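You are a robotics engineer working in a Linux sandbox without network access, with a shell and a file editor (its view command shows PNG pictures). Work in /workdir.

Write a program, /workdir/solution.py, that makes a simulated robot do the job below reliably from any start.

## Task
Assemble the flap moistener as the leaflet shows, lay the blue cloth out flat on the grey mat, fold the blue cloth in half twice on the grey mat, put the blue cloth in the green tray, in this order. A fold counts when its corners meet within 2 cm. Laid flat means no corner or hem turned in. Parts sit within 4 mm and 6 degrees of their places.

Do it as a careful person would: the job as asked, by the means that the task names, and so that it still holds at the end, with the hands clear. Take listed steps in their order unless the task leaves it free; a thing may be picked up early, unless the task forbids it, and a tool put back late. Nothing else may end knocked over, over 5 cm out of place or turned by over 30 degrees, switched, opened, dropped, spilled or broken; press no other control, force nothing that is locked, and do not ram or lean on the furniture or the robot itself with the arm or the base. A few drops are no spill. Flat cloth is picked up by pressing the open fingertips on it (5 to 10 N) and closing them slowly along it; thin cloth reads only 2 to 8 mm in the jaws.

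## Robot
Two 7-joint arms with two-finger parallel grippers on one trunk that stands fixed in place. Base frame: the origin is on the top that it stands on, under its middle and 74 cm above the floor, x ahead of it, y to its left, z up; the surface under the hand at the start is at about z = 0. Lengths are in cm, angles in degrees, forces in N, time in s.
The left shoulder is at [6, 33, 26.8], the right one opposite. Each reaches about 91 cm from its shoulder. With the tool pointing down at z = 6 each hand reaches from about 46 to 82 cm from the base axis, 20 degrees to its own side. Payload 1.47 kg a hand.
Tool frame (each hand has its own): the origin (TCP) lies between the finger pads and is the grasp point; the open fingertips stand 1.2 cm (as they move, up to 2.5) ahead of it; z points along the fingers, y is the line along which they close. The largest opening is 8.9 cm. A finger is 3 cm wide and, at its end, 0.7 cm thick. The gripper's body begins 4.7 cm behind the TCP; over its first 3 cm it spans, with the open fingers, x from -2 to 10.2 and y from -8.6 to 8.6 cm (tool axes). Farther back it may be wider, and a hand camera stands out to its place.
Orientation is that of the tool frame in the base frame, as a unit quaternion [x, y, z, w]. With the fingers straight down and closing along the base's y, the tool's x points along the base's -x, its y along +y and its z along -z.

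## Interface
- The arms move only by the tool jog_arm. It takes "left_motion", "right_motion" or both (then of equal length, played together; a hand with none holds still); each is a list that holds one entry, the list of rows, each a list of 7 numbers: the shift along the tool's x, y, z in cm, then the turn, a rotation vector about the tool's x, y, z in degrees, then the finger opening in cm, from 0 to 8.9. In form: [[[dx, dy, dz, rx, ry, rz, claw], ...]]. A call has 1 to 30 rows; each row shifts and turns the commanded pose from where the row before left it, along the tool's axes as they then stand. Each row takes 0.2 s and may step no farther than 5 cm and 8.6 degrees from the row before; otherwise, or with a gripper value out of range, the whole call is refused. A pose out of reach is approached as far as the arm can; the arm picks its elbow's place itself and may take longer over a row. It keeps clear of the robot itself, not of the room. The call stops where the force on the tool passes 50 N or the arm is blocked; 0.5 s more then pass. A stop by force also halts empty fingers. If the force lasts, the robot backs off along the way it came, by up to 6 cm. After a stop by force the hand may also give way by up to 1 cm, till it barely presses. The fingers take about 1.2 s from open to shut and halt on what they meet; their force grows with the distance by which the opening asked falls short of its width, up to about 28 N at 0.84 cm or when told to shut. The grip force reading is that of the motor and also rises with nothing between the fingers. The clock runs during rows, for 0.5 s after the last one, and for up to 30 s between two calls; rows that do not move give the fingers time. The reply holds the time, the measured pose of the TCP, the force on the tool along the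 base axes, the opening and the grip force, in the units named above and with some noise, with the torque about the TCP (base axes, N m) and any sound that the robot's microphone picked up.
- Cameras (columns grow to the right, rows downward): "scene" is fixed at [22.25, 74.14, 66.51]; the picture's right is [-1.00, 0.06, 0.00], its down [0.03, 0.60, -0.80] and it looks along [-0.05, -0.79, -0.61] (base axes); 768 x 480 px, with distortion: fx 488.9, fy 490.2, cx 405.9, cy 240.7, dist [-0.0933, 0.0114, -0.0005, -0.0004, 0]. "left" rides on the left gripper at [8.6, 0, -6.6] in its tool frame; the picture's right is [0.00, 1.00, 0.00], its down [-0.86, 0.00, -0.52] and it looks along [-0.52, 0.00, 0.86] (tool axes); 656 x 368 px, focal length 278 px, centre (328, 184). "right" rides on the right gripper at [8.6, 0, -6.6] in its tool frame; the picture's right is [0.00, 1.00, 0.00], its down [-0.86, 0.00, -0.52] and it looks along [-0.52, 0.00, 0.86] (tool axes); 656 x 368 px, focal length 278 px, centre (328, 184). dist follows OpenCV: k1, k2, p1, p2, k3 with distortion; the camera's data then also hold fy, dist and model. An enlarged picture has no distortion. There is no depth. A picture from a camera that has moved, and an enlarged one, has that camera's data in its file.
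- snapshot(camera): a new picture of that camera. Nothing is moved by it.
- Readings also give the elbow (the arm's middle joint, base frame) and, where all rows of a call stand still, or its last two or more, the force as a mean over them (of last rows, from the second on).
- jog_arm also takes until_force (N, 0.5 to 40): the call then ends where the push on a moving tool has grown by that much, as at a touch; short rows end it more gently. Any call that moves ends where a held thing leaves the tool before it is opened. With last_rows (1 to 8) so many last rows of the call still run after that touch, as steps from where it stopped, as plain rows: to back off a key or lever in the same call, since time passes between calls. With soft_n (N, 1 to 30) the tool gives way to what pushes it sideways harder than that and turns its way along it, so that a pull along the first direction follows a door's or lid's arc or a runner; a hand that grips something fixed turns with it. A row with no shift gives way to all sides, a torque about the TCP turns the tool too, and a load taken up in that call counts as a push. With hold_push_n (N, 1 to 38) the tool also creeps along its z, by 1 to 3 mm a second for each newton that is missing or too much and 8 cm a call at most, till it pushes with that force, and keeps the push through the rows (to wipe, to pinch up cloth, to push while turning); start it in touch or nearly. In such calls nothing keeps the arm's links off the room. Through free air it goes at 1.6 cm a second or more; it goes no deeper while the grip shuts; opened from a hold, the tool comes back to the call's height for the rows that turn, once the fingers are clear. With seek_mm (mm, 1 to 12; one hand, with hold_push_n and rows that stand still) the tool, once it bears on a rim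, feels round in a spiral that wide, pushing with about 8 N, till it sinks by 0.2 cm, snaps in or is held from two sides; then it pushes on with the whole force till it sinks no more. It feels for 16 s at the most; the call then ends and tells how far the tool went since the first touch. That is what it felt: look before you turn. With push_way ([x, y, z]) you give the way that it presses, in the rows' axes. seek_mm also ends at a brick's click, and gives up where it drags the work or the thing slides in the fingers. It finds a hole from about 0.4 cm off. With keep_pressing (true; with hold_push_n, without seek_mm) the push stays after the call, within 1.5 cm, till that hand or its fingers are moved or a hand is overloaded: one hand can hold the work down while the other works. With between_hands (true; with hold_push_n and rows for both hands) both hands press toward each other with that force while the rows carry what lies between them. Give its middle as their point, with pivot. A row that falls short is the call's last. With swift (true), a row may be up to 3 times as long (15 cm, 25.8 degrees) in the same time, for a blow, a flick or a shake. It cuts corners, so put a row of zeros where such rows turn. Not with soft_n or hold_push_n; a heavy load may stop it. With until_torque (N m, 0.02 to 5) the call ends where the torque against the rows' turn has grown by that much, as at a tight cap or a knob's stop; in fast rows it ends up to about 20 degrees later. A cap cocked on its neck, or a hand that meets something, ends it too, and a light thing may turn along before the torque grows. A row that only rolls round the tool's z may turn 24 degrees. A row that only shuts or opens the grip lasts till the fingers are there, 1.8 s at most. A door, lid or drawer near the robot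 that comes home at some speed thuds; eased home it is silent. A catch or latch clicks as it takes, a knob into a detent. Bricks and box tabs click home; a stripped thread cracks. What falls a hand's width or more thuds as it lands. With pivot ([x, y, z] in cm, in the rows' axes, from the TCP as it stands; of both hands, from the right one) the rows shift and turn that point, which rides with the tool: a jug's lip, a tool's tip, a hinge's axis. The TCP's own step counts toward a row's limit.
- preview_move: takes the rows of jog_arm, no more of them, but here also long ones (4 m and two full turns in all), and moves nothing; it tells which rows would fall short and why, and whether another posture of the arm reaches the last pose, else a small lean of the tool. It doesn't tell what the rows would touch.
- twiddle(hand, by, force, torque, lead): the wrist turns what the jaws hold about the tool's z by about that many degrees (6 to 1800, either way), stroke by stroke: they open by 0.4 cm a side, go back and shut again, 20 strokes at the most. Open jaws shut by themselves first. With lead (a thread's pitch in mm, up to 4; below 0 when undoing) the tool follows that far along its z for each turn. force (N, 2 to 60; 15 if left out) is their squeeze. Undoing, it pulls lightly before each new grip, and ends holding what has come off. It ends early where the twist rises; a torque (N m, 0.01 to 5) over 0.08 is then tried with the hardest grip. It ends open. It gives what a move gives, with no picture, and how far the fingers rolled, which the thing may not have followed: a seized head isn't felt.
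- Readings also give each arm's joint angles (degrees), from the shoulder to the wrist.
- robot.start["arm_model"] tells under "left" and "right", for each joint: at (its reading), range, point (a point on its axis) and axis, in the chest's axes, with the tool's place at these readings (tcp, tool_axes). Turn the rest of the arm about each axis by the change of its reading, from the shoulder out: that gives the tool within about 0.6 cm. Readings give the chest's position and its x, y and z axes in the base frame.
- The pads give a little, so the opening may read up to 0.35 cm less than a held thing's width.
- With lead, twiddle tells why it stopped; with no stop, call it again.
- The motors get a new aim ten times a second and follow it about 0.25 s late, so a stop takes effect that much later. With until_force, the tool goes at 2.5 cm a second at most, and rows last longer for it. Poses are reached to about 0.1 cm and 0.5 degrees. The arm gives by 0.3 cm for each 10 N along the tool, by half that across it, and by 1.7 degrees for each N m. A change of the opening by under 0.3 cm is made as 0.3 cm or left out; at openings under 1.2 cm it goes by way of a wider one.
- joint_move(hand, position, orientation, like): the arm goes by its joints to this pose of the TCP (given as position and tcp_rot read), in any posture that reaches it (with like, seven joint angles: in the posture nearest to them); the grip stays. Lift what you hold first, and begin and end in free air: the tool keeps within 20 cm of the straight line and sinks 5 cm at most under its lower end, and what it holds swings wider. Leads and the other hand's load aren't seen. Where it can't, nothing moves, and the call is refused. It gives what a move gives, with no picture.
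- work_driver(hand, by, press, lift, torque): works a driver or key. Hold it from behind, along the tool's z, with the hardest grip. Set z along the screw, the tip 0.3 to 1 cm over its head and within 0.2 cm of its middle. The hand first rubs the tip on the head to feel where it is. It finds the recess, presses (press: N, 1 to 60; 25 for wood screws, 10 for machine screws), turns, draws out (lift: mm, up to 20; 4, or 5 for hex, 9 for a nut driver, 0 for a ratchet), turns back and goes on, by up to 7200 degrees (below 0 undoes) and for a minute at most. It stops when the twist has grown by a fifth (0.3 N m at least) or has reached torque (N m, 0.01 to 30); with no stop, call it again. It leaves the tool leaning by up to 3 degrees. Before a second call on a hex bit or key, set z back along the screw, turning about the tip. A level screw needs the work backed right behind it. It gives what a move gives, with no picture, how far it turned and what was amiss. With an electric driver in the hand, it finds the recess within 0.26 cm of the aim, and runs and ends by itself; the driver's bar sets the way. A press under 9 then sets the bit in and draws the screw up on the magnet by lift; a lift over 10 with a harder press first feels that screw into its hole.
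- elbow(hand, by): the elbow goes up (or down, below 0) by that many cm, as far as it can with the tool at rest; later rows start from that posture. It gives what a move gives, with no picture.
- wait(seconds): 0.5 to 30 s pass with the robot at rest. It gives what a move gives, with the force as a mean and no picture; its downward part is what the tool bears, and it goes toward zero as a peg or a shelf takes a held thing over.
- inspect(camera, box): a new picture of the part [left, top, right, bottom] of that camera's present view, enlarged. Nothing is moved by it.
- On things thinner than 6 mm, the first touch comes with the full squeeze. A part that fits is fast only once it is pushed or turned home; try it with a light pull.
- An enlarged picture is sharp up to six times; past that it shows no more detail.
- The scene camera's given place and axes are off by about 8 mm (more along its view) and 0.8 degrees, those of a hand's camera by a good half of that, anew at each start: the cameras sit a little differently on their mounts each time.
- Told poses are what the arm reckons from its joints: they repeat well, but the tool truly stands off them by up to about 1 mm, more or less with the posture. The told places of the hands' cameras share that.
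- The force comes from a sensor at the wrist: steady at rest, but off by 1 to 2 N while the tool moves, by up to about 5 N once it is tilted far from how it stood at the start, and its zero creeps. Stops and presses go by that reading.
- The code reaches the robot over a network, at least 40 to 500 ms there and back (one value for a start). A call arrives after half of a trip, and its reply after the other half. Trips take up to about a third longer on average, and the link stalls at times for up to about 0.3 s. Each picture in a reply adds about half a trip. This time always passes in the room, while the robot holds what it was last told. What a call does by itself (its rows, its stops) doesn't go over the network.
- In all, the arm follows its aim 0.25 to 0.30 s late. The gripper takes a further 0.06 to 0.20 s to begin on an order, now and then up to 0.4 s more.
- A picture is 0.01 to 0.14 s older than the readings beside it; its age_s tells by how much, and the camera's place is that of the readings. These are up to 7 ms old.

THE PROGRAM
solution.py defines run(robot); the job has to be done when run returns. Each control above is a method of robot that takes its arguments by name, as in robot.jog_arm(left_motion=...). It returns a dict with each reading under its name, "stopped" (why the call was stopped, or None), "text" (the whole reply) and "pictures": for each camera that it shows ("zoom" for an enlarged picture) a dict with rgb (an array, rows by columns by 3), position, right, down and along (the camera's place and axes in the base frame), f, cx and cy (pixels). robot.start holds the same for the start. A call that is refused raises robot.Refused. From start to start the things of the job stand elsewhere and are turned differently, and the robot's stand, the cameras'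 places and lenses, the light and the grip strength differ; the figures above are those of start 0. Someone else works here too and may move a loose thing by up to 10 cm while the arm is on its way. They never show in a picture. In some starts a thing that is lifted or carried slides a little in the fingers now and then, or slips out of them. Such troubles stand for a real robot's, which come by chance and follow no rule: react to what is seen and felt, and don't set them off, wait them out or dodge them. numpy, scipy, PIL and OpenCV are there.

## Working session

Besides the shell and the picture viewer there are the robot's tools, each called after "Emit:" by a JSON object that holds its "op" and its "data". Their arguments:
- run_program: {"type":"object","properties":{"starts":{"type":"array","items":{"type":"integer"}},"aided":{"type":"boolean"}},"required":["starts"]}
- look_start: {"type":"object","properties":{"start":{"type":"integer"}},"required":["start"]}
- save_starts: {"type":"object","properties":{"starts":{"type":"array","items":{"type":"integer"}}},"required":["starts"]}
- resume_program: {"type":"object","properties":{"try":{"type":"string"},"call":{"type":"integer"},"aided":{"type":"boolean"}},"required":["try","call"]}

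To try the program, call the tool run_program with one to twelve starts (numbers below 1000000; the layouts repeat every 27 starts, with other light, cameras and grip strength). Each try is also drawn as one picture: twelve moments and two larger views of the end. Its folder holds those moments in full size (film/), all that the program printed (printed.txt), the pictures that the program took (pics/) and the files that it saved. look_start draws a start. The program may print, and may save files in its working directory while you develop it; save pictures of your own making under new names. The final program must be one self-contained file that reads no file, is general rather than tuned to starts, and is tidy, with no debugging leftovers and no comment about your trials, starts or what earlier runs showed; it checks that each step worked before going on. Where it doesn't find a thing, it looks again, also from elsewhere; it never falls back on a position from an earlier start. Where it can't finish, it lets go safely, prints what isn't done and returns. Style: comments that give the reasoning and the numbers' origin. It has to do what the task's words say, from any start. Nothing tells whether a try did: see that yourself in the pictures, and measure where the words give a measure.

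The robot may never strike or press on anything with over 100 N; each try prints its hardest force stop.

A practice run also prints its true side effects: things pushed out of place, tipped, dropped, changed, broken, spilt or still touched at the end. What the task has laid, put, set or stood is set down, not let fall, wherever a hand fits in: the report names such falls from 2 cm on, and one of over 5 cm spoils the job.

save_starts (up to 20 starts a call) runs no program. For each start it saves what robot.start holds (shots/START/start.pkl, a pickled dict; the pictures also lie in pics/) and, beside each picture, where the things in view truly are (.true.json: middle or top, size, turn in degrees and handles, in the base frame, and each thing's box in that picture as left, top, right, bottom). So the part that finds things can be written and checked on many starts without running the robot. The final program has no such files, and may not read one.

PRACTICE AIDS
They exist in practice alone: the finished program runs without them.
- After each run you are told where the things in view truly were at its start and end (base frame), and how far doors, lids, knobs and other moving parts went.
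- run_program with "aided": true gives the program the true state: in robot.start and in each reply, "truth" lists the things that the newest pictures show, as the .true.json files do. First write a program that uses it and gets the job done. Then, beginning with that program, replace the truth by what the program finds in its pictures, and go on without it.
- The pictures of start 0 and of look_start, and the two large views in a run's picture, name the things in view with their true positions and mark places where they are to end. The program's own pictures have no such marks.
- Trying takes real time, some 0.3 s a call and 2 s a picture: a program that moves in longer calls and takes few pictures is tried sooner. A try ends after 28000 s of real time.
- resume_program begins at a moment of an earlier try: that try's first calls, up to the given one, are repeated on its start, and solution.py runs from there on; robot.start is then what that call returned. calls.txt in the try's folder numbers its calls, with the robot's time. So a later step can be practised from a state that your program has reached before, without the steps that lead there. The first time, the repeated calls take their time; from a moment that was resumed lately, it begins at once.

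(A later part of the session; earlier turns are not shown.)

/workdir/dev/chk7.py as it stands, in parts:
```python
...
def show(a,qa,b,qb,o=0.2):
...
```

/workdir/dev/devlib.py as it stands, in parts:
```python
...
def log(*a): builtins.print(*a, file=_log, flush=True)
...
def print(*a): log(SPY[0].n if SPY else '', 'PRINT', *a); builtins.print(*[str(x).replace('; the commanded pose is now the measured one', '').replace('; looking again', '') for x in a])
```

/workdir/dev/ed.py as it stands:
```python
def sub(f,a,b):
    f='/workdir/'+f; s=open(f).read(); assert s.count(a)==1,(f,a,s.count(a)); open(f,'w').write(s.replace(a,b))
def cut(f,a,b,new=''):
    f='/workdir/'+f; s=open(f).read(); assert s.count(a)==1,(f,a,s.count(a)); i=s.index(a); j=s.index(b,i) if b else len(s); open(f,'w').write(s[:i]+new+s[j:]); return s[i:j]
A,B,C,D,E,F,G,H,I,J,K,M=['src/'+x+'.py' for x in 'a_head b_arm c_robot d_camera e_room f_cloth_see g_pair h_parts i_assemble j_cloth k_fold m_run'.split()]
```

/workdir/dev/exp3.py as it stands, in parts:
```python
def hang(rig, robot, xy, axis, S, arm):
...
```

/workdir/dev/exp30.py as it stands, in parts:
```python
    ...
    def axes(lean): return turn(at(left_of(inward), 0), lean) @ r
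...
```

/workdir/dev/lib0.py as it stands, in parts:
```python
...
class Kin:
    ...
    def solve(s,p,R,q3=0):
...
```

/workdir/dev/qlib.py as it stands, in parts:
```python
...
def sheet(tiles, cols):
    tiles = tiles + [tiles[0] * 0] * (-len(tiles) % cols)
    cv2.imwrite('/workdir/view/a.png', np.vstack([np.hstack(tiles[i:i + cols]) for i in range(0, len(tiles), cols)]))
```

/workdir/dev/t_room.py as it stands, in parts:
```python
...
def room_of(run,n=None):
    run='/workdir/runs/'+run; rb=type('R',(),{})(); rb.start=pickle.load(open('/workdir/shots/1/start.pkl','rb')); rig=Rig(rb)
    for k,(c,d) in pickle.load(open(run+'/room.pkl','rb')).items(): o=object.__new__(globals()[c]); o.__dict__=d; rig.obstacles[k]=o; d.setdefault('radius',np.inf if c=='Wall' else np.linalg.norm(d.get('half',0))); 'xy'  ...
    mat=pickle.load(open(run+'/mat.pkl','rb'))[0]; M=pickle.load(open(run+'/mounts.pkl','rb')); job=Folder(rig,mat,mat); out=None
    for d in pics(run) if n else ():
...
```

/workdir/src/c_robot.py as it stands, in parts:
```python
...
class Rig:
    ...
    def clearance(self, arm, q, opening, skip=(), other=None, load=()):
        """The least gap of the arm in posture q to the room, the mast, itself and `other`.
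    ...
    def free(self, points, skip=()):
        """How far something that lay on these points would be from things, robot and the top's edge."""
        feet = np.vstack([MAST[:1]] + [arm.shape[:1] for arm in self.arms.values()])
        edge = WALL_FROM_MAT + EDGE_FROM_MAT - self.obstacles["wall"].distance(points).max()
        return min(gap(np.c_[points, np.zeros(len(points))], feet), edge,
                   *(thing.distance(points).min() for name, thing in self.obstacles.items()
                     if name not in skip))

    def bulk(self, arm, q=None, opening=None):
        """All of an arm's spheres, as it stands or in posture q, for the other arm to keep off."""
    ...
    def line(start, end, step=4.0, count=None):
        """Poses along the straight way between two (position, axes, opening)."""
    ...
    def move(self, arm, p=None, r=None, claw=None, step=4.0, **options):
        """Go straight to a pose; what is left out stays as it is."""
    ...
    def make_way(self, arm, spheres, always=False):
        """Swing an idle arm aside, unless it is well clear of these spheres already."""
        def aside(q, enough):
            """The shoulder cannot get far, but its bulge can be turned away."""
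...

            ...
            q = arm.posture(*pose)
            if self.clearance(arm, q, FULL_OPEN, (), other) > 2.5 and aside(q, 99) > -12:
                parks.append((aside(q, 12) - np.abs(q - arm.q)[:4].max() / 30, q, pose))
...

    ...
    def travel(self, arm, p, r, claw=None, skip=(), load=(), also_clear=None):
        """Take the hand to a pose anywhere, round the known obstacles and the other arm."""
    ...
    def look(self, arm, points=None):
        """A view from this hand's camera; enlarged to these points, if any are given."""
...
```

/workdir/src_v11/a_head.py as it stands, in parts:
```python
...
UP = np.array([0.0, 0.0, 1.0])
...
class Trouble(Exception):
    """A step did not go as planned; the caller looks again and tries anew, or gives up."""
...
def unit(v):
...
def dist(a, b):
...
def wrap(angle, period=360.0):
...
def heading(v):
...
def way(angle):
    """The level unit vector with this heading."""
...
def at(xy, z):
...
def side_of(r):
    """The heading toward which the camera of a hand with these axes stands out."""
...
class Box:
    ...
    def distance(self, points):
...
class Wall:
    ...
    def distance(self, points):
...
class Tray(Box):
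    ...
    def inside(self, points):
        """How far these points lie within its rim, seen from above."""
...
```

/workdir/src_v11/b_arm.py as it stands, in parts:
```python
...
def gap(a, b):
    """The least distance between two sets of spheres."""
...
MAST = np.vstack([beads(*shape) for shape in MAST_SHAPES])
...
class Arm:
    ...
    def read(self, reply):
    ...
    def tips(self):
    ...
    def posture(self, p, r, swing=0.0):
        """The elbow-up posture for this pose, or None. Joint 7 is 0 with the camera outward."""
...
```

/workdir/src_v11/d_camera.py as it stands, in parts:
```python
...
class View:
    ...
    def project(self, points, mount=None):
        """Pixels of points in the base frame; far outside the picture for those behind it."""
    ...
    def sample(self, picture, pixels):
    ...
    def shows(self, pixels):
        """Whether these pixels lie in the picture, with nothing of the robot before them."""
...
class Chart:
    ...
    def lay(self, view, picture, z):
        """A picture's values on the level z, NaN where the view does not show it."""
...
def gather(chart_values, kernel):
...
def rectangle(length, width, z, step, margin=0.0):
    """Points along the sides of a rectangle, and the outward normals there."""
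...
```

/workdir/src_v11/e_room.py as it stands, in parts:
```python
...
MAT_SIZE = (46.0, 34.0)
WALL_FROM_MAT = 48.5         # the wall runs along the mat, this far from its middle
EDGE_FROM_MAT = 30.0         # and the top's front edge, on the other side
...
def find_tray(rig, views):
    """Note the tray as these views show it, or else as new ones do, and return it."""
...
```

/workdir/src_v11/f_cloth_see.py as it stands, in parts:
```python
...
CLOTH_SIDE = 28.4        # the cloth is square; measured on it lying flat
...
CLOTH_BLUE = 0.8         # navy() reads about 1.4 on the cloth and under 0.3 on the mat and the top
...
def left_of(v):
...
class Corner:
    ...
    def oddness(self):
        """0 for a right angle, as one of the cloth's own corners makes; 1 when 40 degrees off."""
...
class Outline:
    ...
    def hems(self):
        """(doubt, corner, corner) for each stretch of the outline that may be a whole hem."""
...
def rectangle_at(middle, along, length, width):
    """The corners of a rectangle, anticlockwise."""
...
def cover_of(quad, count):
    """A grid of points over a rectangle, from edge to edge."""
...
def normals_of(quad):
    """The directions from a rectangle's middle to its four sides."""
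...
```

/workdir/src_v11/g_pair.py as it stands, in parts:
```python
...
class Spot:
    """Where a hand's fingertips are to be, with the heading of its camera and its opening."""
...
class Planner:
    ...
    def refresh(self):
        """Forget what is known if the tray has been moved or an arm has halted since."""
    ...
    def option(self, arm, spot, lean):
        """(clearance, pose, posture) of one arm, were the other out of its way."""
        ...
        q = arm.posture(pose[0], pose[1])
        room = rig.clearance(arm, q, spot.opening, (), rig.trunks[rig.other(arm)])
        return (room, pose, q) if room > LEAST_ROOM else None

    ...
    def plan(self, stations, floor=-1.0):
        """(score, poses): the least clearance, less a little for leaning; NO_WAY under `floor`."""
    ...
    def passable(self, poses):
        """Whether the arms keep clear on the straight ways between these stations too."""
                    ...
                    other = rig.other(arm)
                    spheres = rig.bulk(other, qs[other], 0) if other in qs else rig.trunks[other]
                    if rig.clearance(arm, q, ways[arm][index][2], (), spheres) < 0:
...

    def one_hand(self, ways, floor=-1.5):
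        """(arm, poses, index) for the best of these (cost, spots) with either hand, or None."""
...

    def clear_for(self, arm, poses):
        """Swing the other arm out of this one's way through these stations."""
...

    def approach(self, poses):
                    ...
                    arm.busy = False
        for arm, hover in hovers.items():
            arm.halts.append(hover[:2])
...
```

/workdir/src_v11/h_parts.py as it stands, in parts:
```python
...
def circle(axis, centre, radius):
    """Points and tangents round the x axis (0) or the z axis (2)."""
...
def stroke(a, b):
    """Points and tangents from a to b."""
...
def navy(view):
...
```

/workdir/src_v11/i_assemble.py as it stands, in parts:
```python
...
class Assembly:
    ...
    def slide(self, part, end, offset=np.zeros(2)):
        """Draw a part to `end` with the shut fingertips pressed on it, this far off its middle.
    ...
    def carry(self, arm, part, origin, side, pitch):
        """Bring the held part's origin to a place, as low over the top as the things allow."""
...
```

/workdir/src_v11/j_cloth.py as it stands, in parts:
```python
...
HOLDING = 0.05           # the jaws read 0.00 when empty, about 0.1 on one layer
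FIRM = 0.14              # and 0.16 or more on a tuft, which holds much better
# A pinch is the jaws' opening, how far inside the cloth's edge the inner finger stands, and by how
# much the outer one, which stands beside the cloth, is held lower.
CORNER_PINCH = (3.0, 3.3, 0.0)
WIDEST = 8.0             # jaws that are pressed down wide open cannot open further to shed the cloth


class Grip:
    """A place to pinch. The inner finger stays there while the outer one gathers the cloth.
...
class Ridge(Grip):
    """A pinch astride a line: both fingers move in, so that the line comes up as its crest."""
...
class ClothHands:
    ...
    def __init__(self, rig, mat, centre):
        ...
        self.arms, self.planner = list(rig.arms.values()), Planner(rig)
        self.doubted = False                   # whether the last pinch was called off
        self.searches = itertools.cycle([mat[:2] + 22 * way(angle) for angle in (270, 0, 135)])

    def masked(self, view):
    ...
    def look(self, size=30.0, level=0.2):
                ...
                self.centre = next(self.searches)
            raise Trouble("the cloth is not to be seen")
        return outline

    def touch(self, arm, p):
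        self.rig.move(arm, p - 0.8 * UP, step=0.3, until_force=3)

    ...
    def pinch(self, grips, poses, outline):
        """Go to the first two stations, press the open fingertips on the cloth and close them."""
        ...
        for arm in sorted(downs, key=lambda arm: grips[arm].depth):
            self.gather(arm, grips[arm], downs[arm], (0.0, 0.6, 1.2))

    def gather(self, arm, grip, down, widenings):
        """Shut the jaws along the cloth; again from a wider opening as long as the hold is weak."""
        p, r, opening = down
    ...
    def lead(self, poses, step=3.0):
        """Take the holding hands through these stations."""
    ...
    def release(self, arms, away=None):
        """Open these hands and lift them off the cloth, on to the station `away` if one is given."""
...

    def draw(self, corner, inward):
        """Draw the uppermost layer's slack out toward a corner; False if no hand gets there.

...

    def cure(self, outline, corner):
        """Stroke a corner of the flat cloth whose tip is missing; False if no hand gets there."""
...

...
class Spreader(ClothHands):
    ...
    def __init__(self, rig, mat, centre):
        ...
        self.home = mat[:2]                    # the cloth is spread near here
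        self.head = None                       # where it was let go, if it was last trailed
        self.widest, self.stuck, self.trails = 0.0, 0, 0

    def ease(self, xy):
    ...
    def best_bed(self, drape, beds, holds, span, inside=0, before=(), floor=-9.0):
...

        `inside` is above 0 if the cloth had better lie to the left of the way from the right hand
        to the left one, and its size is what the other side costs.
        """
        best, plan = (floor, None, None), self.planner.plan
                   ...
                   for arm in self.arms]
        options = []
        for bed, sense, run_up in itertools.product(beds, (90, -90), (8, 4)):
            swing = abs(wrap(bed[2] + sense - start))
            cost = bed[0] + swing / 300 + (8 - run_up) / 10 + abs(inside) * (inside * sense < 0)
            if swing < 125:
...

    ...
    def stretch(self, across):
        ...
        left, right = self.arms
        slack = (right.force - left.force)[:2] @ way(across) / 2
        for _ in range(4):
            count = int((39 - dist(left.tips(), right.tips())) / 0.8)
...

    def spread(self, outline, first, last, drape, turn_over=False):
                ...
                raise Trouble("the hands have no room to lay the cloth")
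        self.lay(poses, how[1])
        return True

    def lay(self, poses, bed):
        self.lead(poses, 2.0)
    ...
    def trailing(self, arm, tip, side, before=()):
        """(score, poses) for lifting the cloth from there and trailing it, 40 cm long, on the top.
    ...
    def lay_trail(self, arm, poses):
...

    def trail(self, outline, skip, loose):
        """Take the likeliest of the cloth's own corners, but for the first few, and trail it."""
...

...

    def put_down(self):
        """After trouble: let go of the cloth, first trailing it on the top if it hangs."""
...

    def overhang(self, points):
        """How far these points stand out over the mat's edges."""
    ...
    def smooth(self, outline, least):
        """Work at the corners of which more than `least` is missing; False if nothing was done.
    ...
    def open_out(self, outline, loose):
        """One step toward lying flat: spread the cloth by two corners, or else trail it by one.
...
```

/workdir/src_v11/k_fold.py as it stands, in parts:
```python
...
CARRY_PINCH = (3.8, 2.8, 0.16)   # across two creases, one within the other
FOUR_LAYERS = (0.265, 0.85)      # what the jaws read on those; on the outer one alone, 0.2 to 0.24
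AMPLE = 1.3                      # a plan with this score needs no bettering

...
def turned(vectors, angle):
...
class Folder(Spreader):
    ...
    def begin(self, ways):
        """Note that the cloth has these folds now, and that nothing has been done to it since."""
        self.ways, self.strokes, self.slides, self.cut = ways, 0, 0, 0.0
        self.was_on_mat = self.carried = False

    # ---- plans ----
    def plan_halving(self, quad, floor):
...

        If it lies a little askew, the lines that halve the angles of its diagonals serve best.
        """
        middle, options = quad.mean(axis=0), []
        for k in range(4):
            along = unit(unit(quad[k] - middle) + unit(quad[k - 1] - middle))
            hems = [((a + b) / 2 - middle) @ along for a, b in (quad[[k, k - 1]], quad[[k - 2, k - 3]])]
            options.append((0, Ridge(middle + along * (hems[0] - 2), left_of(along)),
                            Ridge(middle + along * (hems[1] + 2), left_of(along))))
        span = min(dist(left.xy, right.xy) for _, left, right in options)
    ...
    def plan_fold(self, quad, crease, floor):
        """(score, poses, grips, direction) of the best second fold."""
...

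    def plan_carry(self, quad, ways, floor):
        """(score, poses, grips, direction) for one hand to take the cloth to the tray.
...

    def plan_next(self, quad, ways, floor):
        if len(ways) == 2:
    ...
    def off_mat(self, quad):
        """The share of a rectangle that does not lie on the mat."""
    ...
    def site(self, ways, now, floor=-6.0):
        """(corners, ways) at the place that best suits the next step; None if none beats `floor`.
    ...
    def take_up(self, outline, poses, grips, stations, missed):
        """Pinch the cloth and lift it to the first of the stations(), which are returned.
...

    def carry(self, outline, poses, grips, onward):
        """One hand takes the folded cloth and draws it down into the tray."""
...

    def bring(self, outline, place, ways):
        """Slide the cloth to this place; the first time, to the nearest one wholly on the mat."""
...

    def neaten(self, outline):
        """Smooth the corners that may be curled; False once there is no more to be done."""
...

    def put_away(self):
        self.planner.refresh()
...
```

```bash
cd /workdir/dev; python3 - <<'EOF'
from ed import *
sub(C, ''' > 2.5 and aside(q, 99) > -12:''', ''' > 2.5:''')
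sub(C, '''        """How far something that lay on these points would be from things, robot and the top's edge."""
        feet = np.vstack([MAST[:1]] + [arm.shape[:1] for arm in self.arms.values()])
        edge = WALL_FROM_MAT + EDGE_FROM_MAT - self.obstacles["wall"].distance(points).max()
        return min(gap(np.c_[points, np.zeros(len(points))], feet), edge,
                   *(thing.distance(points).min() for name, thing in self.obstacles.items()
                     if name not in skip))
''', '''        """How far something that lay on these points would be from things, the robot's feet and
        the top's edge; one figure for each set of points, if there are several."""
        feet = np.vstack([MAST[:1]] + [arm.shape[:1] for arm in self.arms.values()])
        flat = np.reshape(points, (-1, 3))
        gaps = [(cdist(flat, feet[:, :3]) - feet[:, 3]).min(axis=1),
                WALL_FROM_MAT + EDGE_FROM_MAT - self.obstacles["wall"].distance(flat),
                *(thing.distance(flat) for name, thing in self.obstacles.items() if name not in skip)]
        return np.min(gaps, axis=0).reshape(np.shape(points)[:-1]).min(axis=-1)
''')
sub(G, "rig.clearance(arm, q, spot.opening, (), rig.trunks[rig.other(arm)])", "rig.clearance(arm, q, spot.opening, (), rig.posts[rig.other(arm)])")
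sub(G, "if other in qs else rig.trunks[other]", "if other in qs else rig.posts[other]")
cut(G, "    def clear_for(self, arm, poses):", "        for arm, hover in hovers.items():", '''    def clear_for(self, arm, poses, travel=False):
        """Swing the other arm out of this one's way through these stations, and with `travel` go
        to the first of them."""
        rig, other, path = self.rig, self.rig.other(arm), [poses[0][arm]]
        for pose in poses[1:]:
            path += rig.line(path[-1], pose[arm], count=int(dist(path[-1][0], pose[arm][0]) / 8) + 1)
        postures = (arm.posture(p, r) for p, r, _ in path)
        swept = np.vstack([rig.bulk(arm, q) for q in postures if q is not None])
        if travel:
            rig.travel(arm, *path[0], also_clear=swept)
        if gap(swept, rig.bulk(other)) < 2:
            rig.make_way(other, swept)
        if gap(swept, rig.bulk(other)) < 0:
            arm.halts += [min(path, key=lambda pose: dist(pose[0][:2], other.base))[:2]] * 2
            raise Trouble(f"the {other.name} arm is in the way")

    def approach(self, poses):
        """Bring the hands to the first of these stations, and an idle arm out of their way."""
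        rig, hovers = self.rig, poses[0]
        for order in itertools.permutations(hovers):
            try:
                for arm in order:
                    if len(order) == 1:
                        self.clear_for(arm, poses, travel=True)
                    else:
                        rig.travel(arm, *hovers[arm])
                    arm.busy = True
                return
            except Trouble as trouble:
                last = trouble
                for arm in hovers:
                    arm.busy = False
''')

# ---- seeing the layers
s = open('/workdir/' + F).read()
s += '''

def brightness_at(view, points, level):
    """(logarithm of the brightness, whether it is cloth) on a grid of points on this level."""
    pixels = view.project(np.dstack([points, np.full(points.shape[:2], level)]))
    return view.sample(view.log.mean(axis=2), pixels), view.sample(navy(view), pixels) > CLOTH_BLUE


def is_ruffled(view, quad, level):
    """Whether an edge or a deep wrinkle crosses the middle of this rectangle.

    The weave's grain changes the brightness by up to 0.2 a centimetre, an edge by 0.3 to 1.5.
    """
    light, _ = brightness_at(view, cover_of(quad * 0.56 + quad.mean(axis=0) * 0.44, 160), level)
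    return np.percentile(ndimage.gaussian_gradient_magnitude(light, 3), 98) / 0.05 > 0.29


def top_corner(view, corner, ways, level):
    """The uppermost layer's corner, near that corner of the outline to which both `ways` point.

    Each layer shades the one below, so its edge is a line across which the brightness rises
    inward. The innermost line that stands out of the weave's grain is the uppermost layer's.
    """
    step, slopes, lines = 0.05, np.arange(-0.35, 0.36, 0.05), []
    depths, spans = np.arange(-1.5, 7, step), np.arange(1.5, 6.5, 0.1)[:, None]
    for out, along in (ways, ways[::-1]):
        edges = []
        for slope in slopes:
            points = corner - spans[..., None] * along - (depths + slope * (spans - 4))[..., None] * out
            rise, border = (ndimage.gaussian_filter(np.float32(values), (3, 1.8), order=(0, 1)) / step
                            for values in brightness_at(view, points, level))
            edges.append(np.maximum(np.percentile(rise, 30, axis=0), border.mean(axis=0) / 8))
        strength = np.max(edges, axis=0)
        least = min(0.06 + 1.6 * np.median(np.abs(rise[:, depths > 2])), strength.max())
        peaks = (strength == ndimage.maximum_filter1d(strength, 11)) & (strength >= least)
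        inmost = np.flatnonzero(peaks)[-1]
        slope = slopes[np.argmax(edges, axis=0)[inmost]]
        lines.append((depths[inmost] - 4 * slope, slope))
    (a, s), (b, t) = lines
    return corner - np.linalg.solve([[1, -s], [-t, 1]], [a, b]) @ ways
'''
open('/workdir/' + F, 'w').write(s)

# ---- j_cloth
sub(J, '''FIRM = 0.14              # and 0.16 or more on a tuft, which holds much better
''', '''FIRM = 0.175             # and 0.2 or more on a tuft, which holds much better
''')
sub(J, '''CORNER_PINCH = (3.0, 3.3, 0.0)
''', '''CORNER_PINCH = (3.0, 3.3, 0.0)
TOP_PINCH = (3.2, 5.2, 0.0)      # both fingers on a pile of layers, to get the uppermost alone
''')
sub(J, '''        self.doubted = False                   # whether the last pinch was called off
''', '''        self.doubted = False                   # whether the last pinch was called off
        self.view = None                       # the best of the views that last showed the cloth
''')
sub(J, '''            raise Trouble("the cloth is not to be seen")
        return outline
''', '''            raise Trouble("the cloth is not to be seen")
        border = np.c_[outline.loop, np.full(len(outline.loop), level)]
        self.view = max(views, key=lambda view: view.shows(view.project(border)).sum())
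        return outline
''')
sub(J, '''            self.gather(arm, grips[arm], downs[arm], (0.0, 0.6, 1.2))
''', '''            self.gather(arm, grips[arm], downs[arm], (0.0, 0.6, 1.2))
        for arm in [arm for arm in downs if arm.opening < HOLDING]:
            self.gather(arm, grips[arm], downs[arm], (0.6, 1.2))
''')
cut(J, '''    def draw(self, corner, inward):''', '''    def cure(self''', '''    def draw(self, start, shift):
        """Draw out the uppermost layer's slack with the fingertips; False if no hand gets there.

        Layer slides on layer more easily than on what bears them, until it is taut.
        """
        found = self.planner.one_hand([
            (0, [Spot(start + shift * share, z, heading(shift) + side)
                 for share, z in ((0, 7), (0, 0), (1, 0), (1, 7))]) for side in (90, -90, 0, 180)])
        if found is None:
            return False
        arm, poses, _ = found
        p, r, _ = poses[1][arm]
        self.planner.approach(poses)
        self.rig.move(arm, p + 3 * UP, r)
        self.touch(arm, p)
        self.rig.move(arm, arm.aim_p + at(shift, 0), step=0.3, hold_push_n=2)
        arm.busy = False
        self.rig.move(arm, *poses[-1][arm])
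        return True

''')
sub(J, '''        self.head = None                       # where it was let go, if it was last trailed
''', '''        self.head = None                       # where it was let go, if it was last trailed
        self.held_hem = np.zeros(2)            # points to the hem by which it was last laid
''')
sub(J, '''        `inside` is above 0 if the cloth had better lie to the left of the way from the right hand
        to the left one, and its size is what the other side costs.
''', '''        `inside` is above 0 if the cloth had better lie to the left of the way from the right hand
        to the left one, and its size is by how much.
''')
sub(J, "+ abs(inside) * (inside * sense < 0)", "- inside * sense / 180")
sub(J, '''        slack = (right.force - left.force)[:2] @ way(across) / 2
''', '''        slack = np.clip((right.force - left.force)[:2] @ way(across) / 2, -1.0, 0.6)
''')
sub(J, '''        self.lay(poses, how[1])
        return True
''', '''        self.lay(poses, how[1])
        self.held_hem = way(how[1][2])
        return True
''')
cut(J, '''    def trail(self, outline, skip, loose):''', '''    def put_down(self):''', '''    def trail(self, outline, skip, loose, first=()):
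        """Take the likeliest of the cloth's own corners, but for the first few, and trail it.

        The grips `first`, if any, are known to be better than all that the outline shows.
        """
        def promise(corner):
            if self.head is not None:
                return dist(corner.xy, self.head)
            return (min(*corner.legs, 7) / 7 - corner.oddness()
                    + dist(corner.xy, outline.centre) / 8 + corner.xy @ loose)

        corners = sorted(outline.corners, key=promise, reverse=True)
        for grip in [*first, *map(Grip.on, corners[skip:] + corners[:skip])]:
            _, poses, arm = max(((*self.trailing(arm, at(grip.xy, 0), side, grip.spots(side)), arm)
                                 for arm in self.arms for side in grip.sides
                                 if self.planner.plan([{arm: s} for s in grip.spots(side)])[1]),
                                key=lambda option: option[0], default=(0, None, None))
            if poses is not None:
                self.pinch({arm: grip}, poses, outline)
                return self.lay_trail(arm, poses[2:])
        raise Trouble("no hand can take the cloth where it lies")

''')

# ---- k_fold
sub(K, '''        If it lies a little askew, the lines that halve the angles of its diagonals serve best.
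''', '''        If it lies a little askew, the lines that halve the angles of its diagonals serve best.
        The corners that were last held curl when they hang. On the leading half, which comes to
        lie beneath, they would stub on the mat and turn under; so they had better trail.
''')
sub(K, '''            options.append((0, Ridge(middle + along * (hems[0] - 2), left_of(along)),
''', '''            options.append((self.held_hem @ left_of(along),
                            Ridge(middle + along * (hems[0] - 2), left_of(along)),
''')
cut(K, '''    def plan_carry(self, quad, ways, floor):''', '''    def plan_next(self''', '''    def tracks(self, grip):
        """(cost, points, the cloth's headings) of the free ways on which it can be drawn to the tray.

        They curve to a gate before one of its sides and go straight in from there. The cloth
        follows the hand like a trailer.
        """
        tray, s = self.rig.obstacles["tray"], np.linspace(0, 1, 17)[:, None]
        bezier = np.hstack([(1 - s) ** 3, 3 * s * (1 - s) ** 2, 3 * s ** 2 * (1 - s), s ** 3])
        tracks, facing = [], heading(-grip.inward)
        for onward in map(way, heading(tray.axes[:, 0]) + np.arange(0, 360, 90)):
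            gate = tray.centre[:2] - onward * (tray.half[0] + 7)
            straight = np.linspace(gate, tray.centre[:2] + onward * (CLOTH_SIDE / 4 - grip.depth), 7)
            tracks += [np.vstack([bezier @ [grip.xy, grip.xy + way(facing + veer) * first,
                                            gate - onward * last, gate], straight[1:]])
                       for veer, first, last in itertools.product(range(-60, 61, 20), (8, 20, 32), (3, 12, 22))
                       if onward @ unit(tray.centre[:2] - grip.xy) > -0.3]
        tracks = np.array(tracks)
        steps = np.diff(tracks @ (1, 1j), axis=1)
        headings, lags = [np.full(len(tracks), np.exp(1j * np.radians(facing)))], []
        for step in steps.T:
            lags.append(np.angle(step / headings[-1]))
            headings.append(headings[-1] * np.exp(1j * np.sin(lags[-1]) * abs(step) / TRAILER))
        headings, lag = np.transpose(headings), np.degrees(np.abs(lags).max(axis=0))
        # Points along its sides, from the hand; both as complex numbers.
        sides = (np.linspace(0, grip.depth - CLOTH_SIDE / 2, 3)[:, None] + np.array([1j, -1j]) * CLOTH_SIDE / 4)
        cover = ((tracks @ (1, 1j))[..., None] + headings[..., None] * sides.ravel())[:, 1:]
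        cover = np.stack([cover.real, cover.imag, np.full(cover.shape, 0.5)], axis=-1)
        # The chock is so low that the cloth slides over it.
        room = np.minimum(self.rig.free(cover, ("tray", "chock")).min(axis=1),
                          self.rig.free(cover[:, :16], ("chock",)).min(axis=1) + 2)
        askew = np.degrees(np.abs(lags[-1]))
        costs = (lag / 60) ** 2 / 2 + askew / 30 + np.abs(steps).sum(axis=1) / 400 + np.maximum(3 - room, 0) / 3
        return [(costs[k], tracks[k], np.degrees(np.angle(headings[k]))) for k in np.argsort(costs)
                if room[k] > 0.3 and lag[k] < 70 and askew[k] < 15]

    def plan_carry(self, quad, ways, floor):
        """(score, poses, grips) for one hand to draw the folded cloth into the tray.

        Hung up, its layers would fan out. So it is held by the middle of the second crease, which
        takes all four along alike, and only that edge is lifted, just enough to clear the rim.
        """
        best = (floor, None, None)
        grip = Grip(quad[np.argsort(quad @ ways[1])[:2]].mean(axis=0) - 0.3 * ways[0], ways[1], CARRY_PINCH)
        for arm, side in itertools.product(self.arms, grip.sides):
            taking = [*grip.spots(side), Spot(grip.xy, 1.5, side)]
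            if self.planner.plan([{arm: spot} for spot in taking], best[0] + 0.15)[1] is None:
                continue
            for cost, points, headings in self.tracks(grip)[:12]:
                if 2.0 - cost < best[0] + 0.15:
                    break
                left = np.cumsum(np.linalg.norm(np.diff(points, axis=0), axis=1)[::-1])[::-1]
                heights = np.interp([*left, 0], (0, 3, 9, 14, 22, 30), (1.0, 2.0, 3.5, 5.5, 5.5, 2.4))
                spots = [{arm: Spot(points[k], heights[k], side + headings[k] - headings[0])}
                         for k in (2, 4, 6, 8, 10, 12, 14, 16, 18, 20, 21, 22)]
                if self.planner.plan(spots[::-1], best[0] + cost + 0.15)[1] is not None:
                    score, poses = self.planner.plan([{arm: spot} for spot in taking] + spots,
                                                     best[0] + cost + 0.15)
                    if poses is not None and self.planner.passable(poses):
                        best = (score - cost, poses, {arm: grip})
        return best

''')
sub(K, '''AMPLE = 1.3 ''', '''# A square that is drawn by the middle of an edge turns like a trailer of this length: the distance
# from there to its centre of percussion.
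TRAILER = 12.0
AMPLE = 1.3 ''')
cut(K, '''    def carry(self, outline, poses, grips, onward):''', '''    def bring(self''', '''    def carry(self, outline, poses, grips):
        """One hand draws the folded cloth over the top and into the tray."""
        (arm, grip), = grips.items()
        self.take_up(outline, poses, grips, lambda: poses[2:],
                     lambda *_: not FOUR_LAYERS[0] < arm.opening < FOUR_LAYERS[1])
        side = side_of(arm.r)
        try:
            self.lead(poses[3:], 2.0)
        finally:
            # Should it slip on the way, it lies there as it was folded.
            self.ways = turned(self.ways, side_of(arm.r) - side)
            self.centre = arm.tips()[:2] + self.ways[1] * (CLOTH_SIDE / 4 - grip.depth)
            self.slides, self.drawn = 0, False
        self.release([arm])

''')
sub(K, '''        self.was_on_mat = self.carried = False
''', '''        self.was_on_mat = self.drawn = False
''')
cut(K, '''    def neaten(self, outline):''', '''    def put_away(self):''', '''    def scatter(self, outline, top):
        """How far apart the four corners of the twice folded cloth are, at a guess.

        The uppermost one and those in the outline show. As for hidden ones, one part is shorter
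        by what the other is too long, unless the second fold is merely askew.
        """
        quad = outline.quad()
        seen = [top] + [outline.loop[np.argmax(outline.loop @ (np.array(shares) @ self.ways))]
                        for shares in ((1, 0.4), (1, 1), (0.4, 1))]
        corner = np.argmax(quad @ sum(self.ways))
        lengths = ((quad[corner] - quad[[corner - 1, corner - 3]]) @ np.transpose(self.ways)).max(axis=0)
        return max(cdist(seen, seen).max(), *(lengths - CLOTH_SIDE / 2) * (1.45, 2.2))

    def flatten(self, outline):
        """One step toward lying flat; False if it does."""
        cut, before = -min(map(outline.depth, outline.quad())), self.cut
        share, misfit = outline.area / CLOTH_SIDE ** 2, self.misfit(outline)
        # A flat corner shows up to 0.6 short, and one with an old crease in it a little more.
        # The strokes go on while they help.
        helps = self.strokes < 2 or (self.strokes < 5 and (cut < before - 0.25 or cut < 1.45))
        self.cut = cut
        if share > 0.88 and misfit < 1.8 and helps and self.smooth(outline, min(0.8 + 0.15 * self.strokes, 1.2)):
            self.strokes += 1
        elif share < 0.93 or misfit > 1.55 or cut > 1.2:
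            self.begin([])
            self.open_out(outline, np.zeros(2))
        else:
            return False
        return True

    def mend_half(self, outline):
        """Open the halved cloth out again if its halves do not match; False if they do."""
        share, cut = outline.area / CLOTH_SIDE ** 2 * 2, -min(map(outline.depth, outline.quad()))
        if share > 0.93 and self.misfit(outline) < 1.45 and cut < 2.2:
            return False
        loose = self.ways[0]
        self.begin([])
        self.open_out(outline, loose)
        return True

    def mend_quarter(self, outline, level):
        """One step toward corners that meet, if need be by opening it out again; False if they do.

        The fold leaves the uppermost corner curled, and the carrying may draw that layer back.
        """
        quad, loose = outline.quad(), sum(self.ways)
        corner, inward = max(quad, key=lambda corner: corner @ loose), -unit(loose)
        square = abs(outline.area / CLOTH_SIDE ** 2 * 4 - 1.05) < 0.2 and self.misfit(outline) < 2.6
        if square and not is_ruffled(self.view, quad, level):
            self.strokes += 1
            if self.strokes == 1 and self.stroke(corner, inward, 7.5):
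                return True
            top = top_corner(self.view, corner, self.ways, level)
            if self.scatter(outline, top) < MEETING and self.misfit(outline) < 1.8:
                return False
            if not self.drawn and 1.3 < dist(top, corner) < 3.5:
                self.drawn = True
                if self.draw(top + 3.5 * inward, unit(corner - top) * 2):
                    return True
        self.begin([])
        self.widest, self.stuck, self.trails = 0.0, 0, 0
        self.trail(outline, 0, loose, [Grip(corner, inward, TOP_PINCH)] if square else [])
        return True

    def step(self):
        """Look at the cloth and do the one thing that it needs next; True once it is in the tray."""
        folds, tray = len(self.ways), self.rig.obstacles["tray"]
        level = (0.2, 0.4, 0.7)[folds] + 0.4 * (tray.inside(self.centre[None]).min() > 0)
        outline = self.look((34, 29.9, 22)[folds], level)
        quad = outline.quad()
        self.ways = [max(normals_of(quad), key=lambda normal: normal @ old) for old in self.ways]
        if (self.mend_quarter(outline, level) if folds == 2 else
                self.mend_half(outline) if folds else self.flatten(outline)):
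            return False
        if folds == 2 and self.was_on_mat:
            tray = find_tray(self.rig, [])
            self.planner.refresh()
            if tray.inside(quad).min() > 0.3:
                return True
            if tray.inside(outline.centre[None]).min() > 0 and self.slides < 3:
                self.slides += 1
                self.slide(outline, tray.centre[:2], 0)
                return False
        self.was_on_mat |= self.overhang(quad) < (0.3 if self.slides < 2 else 1.5)
        score, *plan = self.plan_next(quad, self.ways, -2.5)
        # A slide has to be worth its while, and more so each time.
        enough = score - 3 * self.off_mat(quad) * (folds < 2) + 0.4 * (1 + self.slides) ** 2
        better = self.site(self.ways, outline.centre, enough if self.was_on_mat and plan[0] else -6.0)
        if better is not None:
            self.bring(outline, *better)
        elif plan[0] is None:
            raise Trouble("the hands have no room for the cloth's next step")
        else:
            (self.halve, self.fold, self.carry)[folds](outline, *plan)
        return False

''')
sub(K, '''AMPLE = 1.3 ''', '''MEETING = 1.95                   # the task's 2 cm between the corners
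AMPLE = 1.3 ''')
sub(K, '''        options = []
        for u, v, angle in itertools.product(range(-20, 21, 2), range(-12, 21, 2),
''', '''        options, step = [], 4 if len(ways) == 2 else 2
        for u, v, angle in itertools.product(range(-20, 21, step), range(-12, 21, step),
''')
EOF
sed -n 1,40p t_speed.py | cut -c1-200; grep -n "def room_of" -A14 t_room.py | cut -c1-220; grep -n "class Tray" -A22 ../src/a_head.py; grep -n "def find_tray" -A32 ../src/e_room.py
```

```text
from t_room import *
import time,sys,cProfile,pstats,resource
def f(run):
    rig,mat,job,_=room_of(run); t=time.process_time(); job.lay_out_plans()
    print(run,'%.1fs'%(time.process_time()-t),job.home.round(1),job.half_beds[0][1].round(1),round(job.half_beds[0][2]),len(job.planner.known),resource.getrusage(0).ru_maxrss//1024,'MB',flush=True)
if sys.argv[1]=='p':
    cProfile.run('f(sys.argv[2])','/tmp/prof'); pstats.Stats('/tmp/prof').sort_stats('tottime').print_stats(25)
else:
    for r in sys.argv[1:]: f(r)
4:def room_of(run,n=None):
5-    run='/workdir/runs/'+run; rb=type('R',(),{})(); rb.start=pickle.load(open('/workdir/shots/1/start.pkl','rb')); rig=Rig(rb)
6-    for k,(c,d) in pickle.load(open(run+'/room.pkl','rb')).items(): o=object.__new__(globals()[c]); o.__dict__=d; rig.obstacles[k]=o; d.setdefault('radius',np.inf if c=='Wall' else np.linalg.norm(d.get('half',0))); 'xy
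7-    mat=pickle.load(open(run+'/mat.pkl','rb'))[0]; M=pickle.load(open(run+'/mounts.pkl','rb')); job=Folder(rig,mat,mat); out=None
8-    for d in pics(run) if n else ():
9-        if d['n']==n:
10-            rig.take(d['read']); h=d['tag']; rig.arms[h].mount[:]=M[h]; job.views=[job.masked(View(d['pic'],rig.arms[h],[]))]; out=trace_cloth(job.views,(28,0),72,0.2)[0]; out=trace_cloth(job.views,out.centre,36,0.2)[
11-    return rig,mat,job,out
12-def survey_views(run):
13-    run='/workdir/runs/'+run; rb=type('R',(),{})(); rb.start=pickle.load(open('/workdir/shots/1/start.pkl','rb')); rig=Rig(rb); M=pickle.load(open(run+'/mounts.pkl','rb')); vs=[]; T={}
14-    for d in pics(run):
15-        for t in d['truth'] or []: T.setdefault(t['name'],t)
16-        h=d['tag']
17-        if h in HANDS and d['pic']['position'][2]>44 and d['n']<42 and len(vs)==(d['n']-4)//3*2+(d['n']-4)%3-1:
18-            rig.take(d['read']); arm=rig.arms[h]; arm.mount[:]=M[h]; o=rig.other(arm)
116:class Tray(Box):
117-    """A box of which only the rim stands in the way."""
118-
119-    def inside(self, points):
120-        """How far these points lie within its rim, seen from above."""
121-        local = (points[:, :2] - self.centre[:2]) @ self.axes[:2, :2]
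122-        return (self.half[:2] - np.abs(local)).min(axis=1)
123-
124-    def distance(self, points):
125-        return np.maximum(super().distance(points), self.inside(points))
126-
127-
128-class Board(Box):
129-    """A box whose front (its own -y side) leans back from the foot: the leaflet on its stand."""
130-
131-    LEAN = 29.6      # measured on the leaflet's print
132-
133-    def distance(self, points):
134-        local = (points - self.centre) @ self.axes + self.half
135-        front = local[:, 2] * np.sin(np.radians(self.LEAN)) - local[:, 1] * np.cos(
136-            np.radians(self.LEAN))
137-        return np.maximum(super().distance(points), front)
138-
153:def find_tray(rig, views):
154-    """Note the tray as these views show it, or else as new ones do, and return it."""
155-    for _ in range(4):
156-        tray = patch(views, greenness, 0.12, 1.1, 120, Tray) if views else None
157-        if tray is not None:
158-            rig.obstacles["tray"] = tray
159-            if np.abs(2 * tray.half[:2] - TRAY_SIDE - 1).max() < 2:
160-                return tray
161-        if "tray" not in rig.obstacles:
162-            break
163-        views = views + [rig.look_down(rig.obstacles["tray"].corners()[::2], 46,
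164-                                       not_from=views[-1].pose()[0] if views else None)]
165-    raise Trouble("the tray is not to be seen")
166-
167-
168-def survey_pose(arm, pitch, spin):
169-    """A pose high over the top and in front of the mast, where nothing can stand."""
170-    r = hand_down(-15, pitch) @ turn(UP, -spin)
171-    p = np.array([30.0, 16.0, 66.0]) + 24.7 * r[:, 2]
172-    mirror = np.diag([1, -arm.mirror, 1])
173-    return mirror @ p, mirror @ r @ mirror, FULL_OPEN
174-
175-
176-def survey(rig):
177-    """Look all round, calibrate the cameras and note the room. Returns the mat and the views."""
178-    arms, views = list(rig.arms.values()), []
179-    rig.move_both([{arm: (at(arm.p, max(arm.p[2], 37)), arm.r, FULL_OPEN) for arm in arms}], 4.5)
180-    homes = {arm: arm.posture(*survey_pose(arm, 12, 0)[:2]) for arm in arms}
181-    for arm in sorted(arms, key=lambda a: -gap(rig.bulk(a, homes[a]), rig.bulk(rig.other(a)))):
182-        rig.repose(arm, homes[arm])
183-    for turns in (((12, 0), (12, 80), (30, 60), (42, 0), (30, -60), (12, -80)),
184-                  ((0, -40), (25, -100), (25, 0), (0, 40), (25, 110))):
185-        for pitch, spin in turns:
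```

```bash
cd /workdir/dev; python3 - <<'EOF'
from ed import *
sub(K, '''        if folds == 2 and self.was_on_mat:
''', '''        self.was_on_mat |= self.overhang(quad) < (0.3 if self.slides < 2 else 1.5)
        if folds == 2 and self.was_on_mat:
''')
sub(K, '''                return False
        self.was_on_mat |= self.overhang(quad) < (0.3 if self.slides < 2 else 1.5)
        score,''', '''                return False
        score,''')
sub(K, "tray.inside(quad).min() > 0.3", "tray.inside(quad).min() > 0.7")
EOF
cat > t_drag.py <<'EOF'
from t_room import *
import time, sys
tiles = []
for run in sys.argv[1:]:
    rig, mat, job, _ = room_of(run); rig.obstacles.pop('cloth', None); job.planner.refresh(); S = 3.2
    im = np.full((420, 300, 3), 255, np.uint8); P = lambda p: (int((p[0] + 12) * S), int((56 - p[1]) * S))
    poly = lambda q, c: cv2.polylines(im, [np.array([P(p) for p in q])], True, c)
    poly(rectangle_at(mat[:2], way(mat[2]), *MAT_SIZE), (150, 150, 150))
    for n, o in rig.obstacles.items():
        if n != 'wall': poly(cv2.convexHull(np.float32(o.corners()[:, :2]))[:, 0], (0, 150, 0) if n == 'tray' else (0, 0, 0))
    for b in ((0, 0), (6, 33), (6, -33)): cv2.circle(im, P(b), int(6 * S), (0, 0, 0))
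    t = time.process_time(); res = []
    site = job.site([way(0)], mat[:2]); q, w = site; out = job.plan_fold(q, -w[0], -2.5)[3]; ways = [w[0], out]
    quad = rectangle_at(q.mean(0) + out * 7.1, out, 14.2, 14.2); poly(quad, (255, 0, 0)); t1 = time.process_time()
    sc, poses, grips = job.plan_carry(quad, ways, -2.5); t2 = time.process_time()
    better = job.site(ways, quad.mean(0), sc + 0.4 if poses else -6.0); t3 = time.process_time(); sc2 = None
    if better: sc2, poses, grips = job.plan_carry(*better, -2.5); poly(better[0], (255, 0, 255))
    if poses:
        arm = next(iter(grips)); tips = [p[arm][0] + p[arm][1][:, 2] * 2.4 for p in poses]
        cv2.polylines(im, [np.array([P(p) for p in tips])], False, (0, 0, 255))
        res = arm.name, [int(np.degrees(np.arccos(-p[arm][1][2, 2]))) for p in poses[3:]]
    print(run, 'out %d direct %.2f' % (heading(out), sc), 'site', sc2 and round(sc2, 2), better and round(wrap(heading(better[1][1]) - heading(out))), 't %.0f %.1f %.0f' % (t1 - t, t2 - t1, t3 - t2), res, flush=True)
    cv2.putText(im, run[4:], (5, 14), 0, 0.5, (0, 0, 0)); tiles.append(im)
tiles += [tiles[0] * 0] * (-len(tiles) % 6)
cv2.imwrite('/workdir/view/a.png', np.vstack([np.hstack(tiles[i:i + 6]) for i in range(0, len(tiles), 6)]))
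EOF
OMP_NUM_THREADS=1 timeout 560 python3 t_drag.py 096_start{2,3,4,6,8,12,13,18,20,22,25,26} 074_start{9,17,24} 071_start{0,1,15}
```

```text
096_start2 out -90 direct -2.50 site None None t 13 0.1 65 []
096_start3 out -135 direct 0.56 site None None t 8 0.2 1 ('right', [0, 0, 0, 0, 0, 0, 0, 0, 0, 0, 0, 0])
096_start4 out -90 direct -2.50 site 0.02 -135 t 16 0.1 19 ('right', [0, 0, 0, 0, 0, 0, 0, 0, 0, 14, 0, 0])
096_start6 out 90 direct -2.50 site 1.04 0 t 7 0.1 2 ('left', [0, 0, 0, 0, 0, 0, 0, 0, 0, 0, 0, 0])
096_start8 out -135 direct 1.50 site None None t 15 0.1 0 ('right', [0, 0, 0, 0, 0, 0, 0, 0, 0, 0, 0, 0])
096_start12 out -89 direct -2.50 site 1.45 -45 t 18 0.1 1 ('right', [0, 0, 0, 0, 0, 0, 0, 0, 0, 0, 0, 0])
096_start13 out 89 direct 1.84 site None None t 6 0.1 0 ('right', [0, 0, 0, 0, 0, 0, 0, 0, 0, 0, 0, 0])
096_start18 out -134 direct 0.75 site None None t 16 0.2 0 ('right', [0, 0, 0, 0, 0, 0, 0, 0, 0, 0, 0, 0])
096_start20 out -135 direct 0.94 site None None t 14 0.1 0 ('right', [0, 0, 0, 0, 0, 0, 0, 0, 0, 0, 0, 0])
096_start22 out -134 direct 1.58 site None None t 7 0.1 0 ('right', [0, 0, 0, 0, 0, 0, 0, 0, 0, 0, 0, 0])
096_start25 out -135 direct 1.49 site None None t 7 0.1 0 ('right', [0, 0, 0, 0, 0, 0, 0, 0, 0, 0, 0, 0])
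096_start26 out 89 direct 1.48 site None None t 10 0.1 0 ('right', [0, 0, 0, 0, 0, 0, 0, 0, 0, 0, 0, 0])
074_start9 out 89 direct 1.39 site None None t 5 0.2 0 ('right', [0, 0, 0, 0, 0, 0, 0, 14, 0, 0, 0, 0])
074_start17 out 89 direct 1.20 site None None t 4 0.2 0 ('right', [0, 0, 0, 0, 0, 0, 14, 14, 14, 0, 0, 0])
074_start24 out 89 direct -2.50 site None None t 10 0.2 42 []
071_start0 out 89 direct 1.05 site None None t 4 0.2 0 ('right', [0, 0, 0, 0, 0, 14, 14, 14, 14, 0, 0, 0])
071_start1 out 90 direct -0.41 site None None t 9 0.2 23 ('left', [0, 0, 0, 0, 0, 0, 0, 0, 0, 14, 28, 27])
071_start15 out 134 direct 1.60 site None None t 16 0.1 0 ('right', [0, 0, 0, 0, 0, 0, 0, 0, 0, 0, 0, 0])
```

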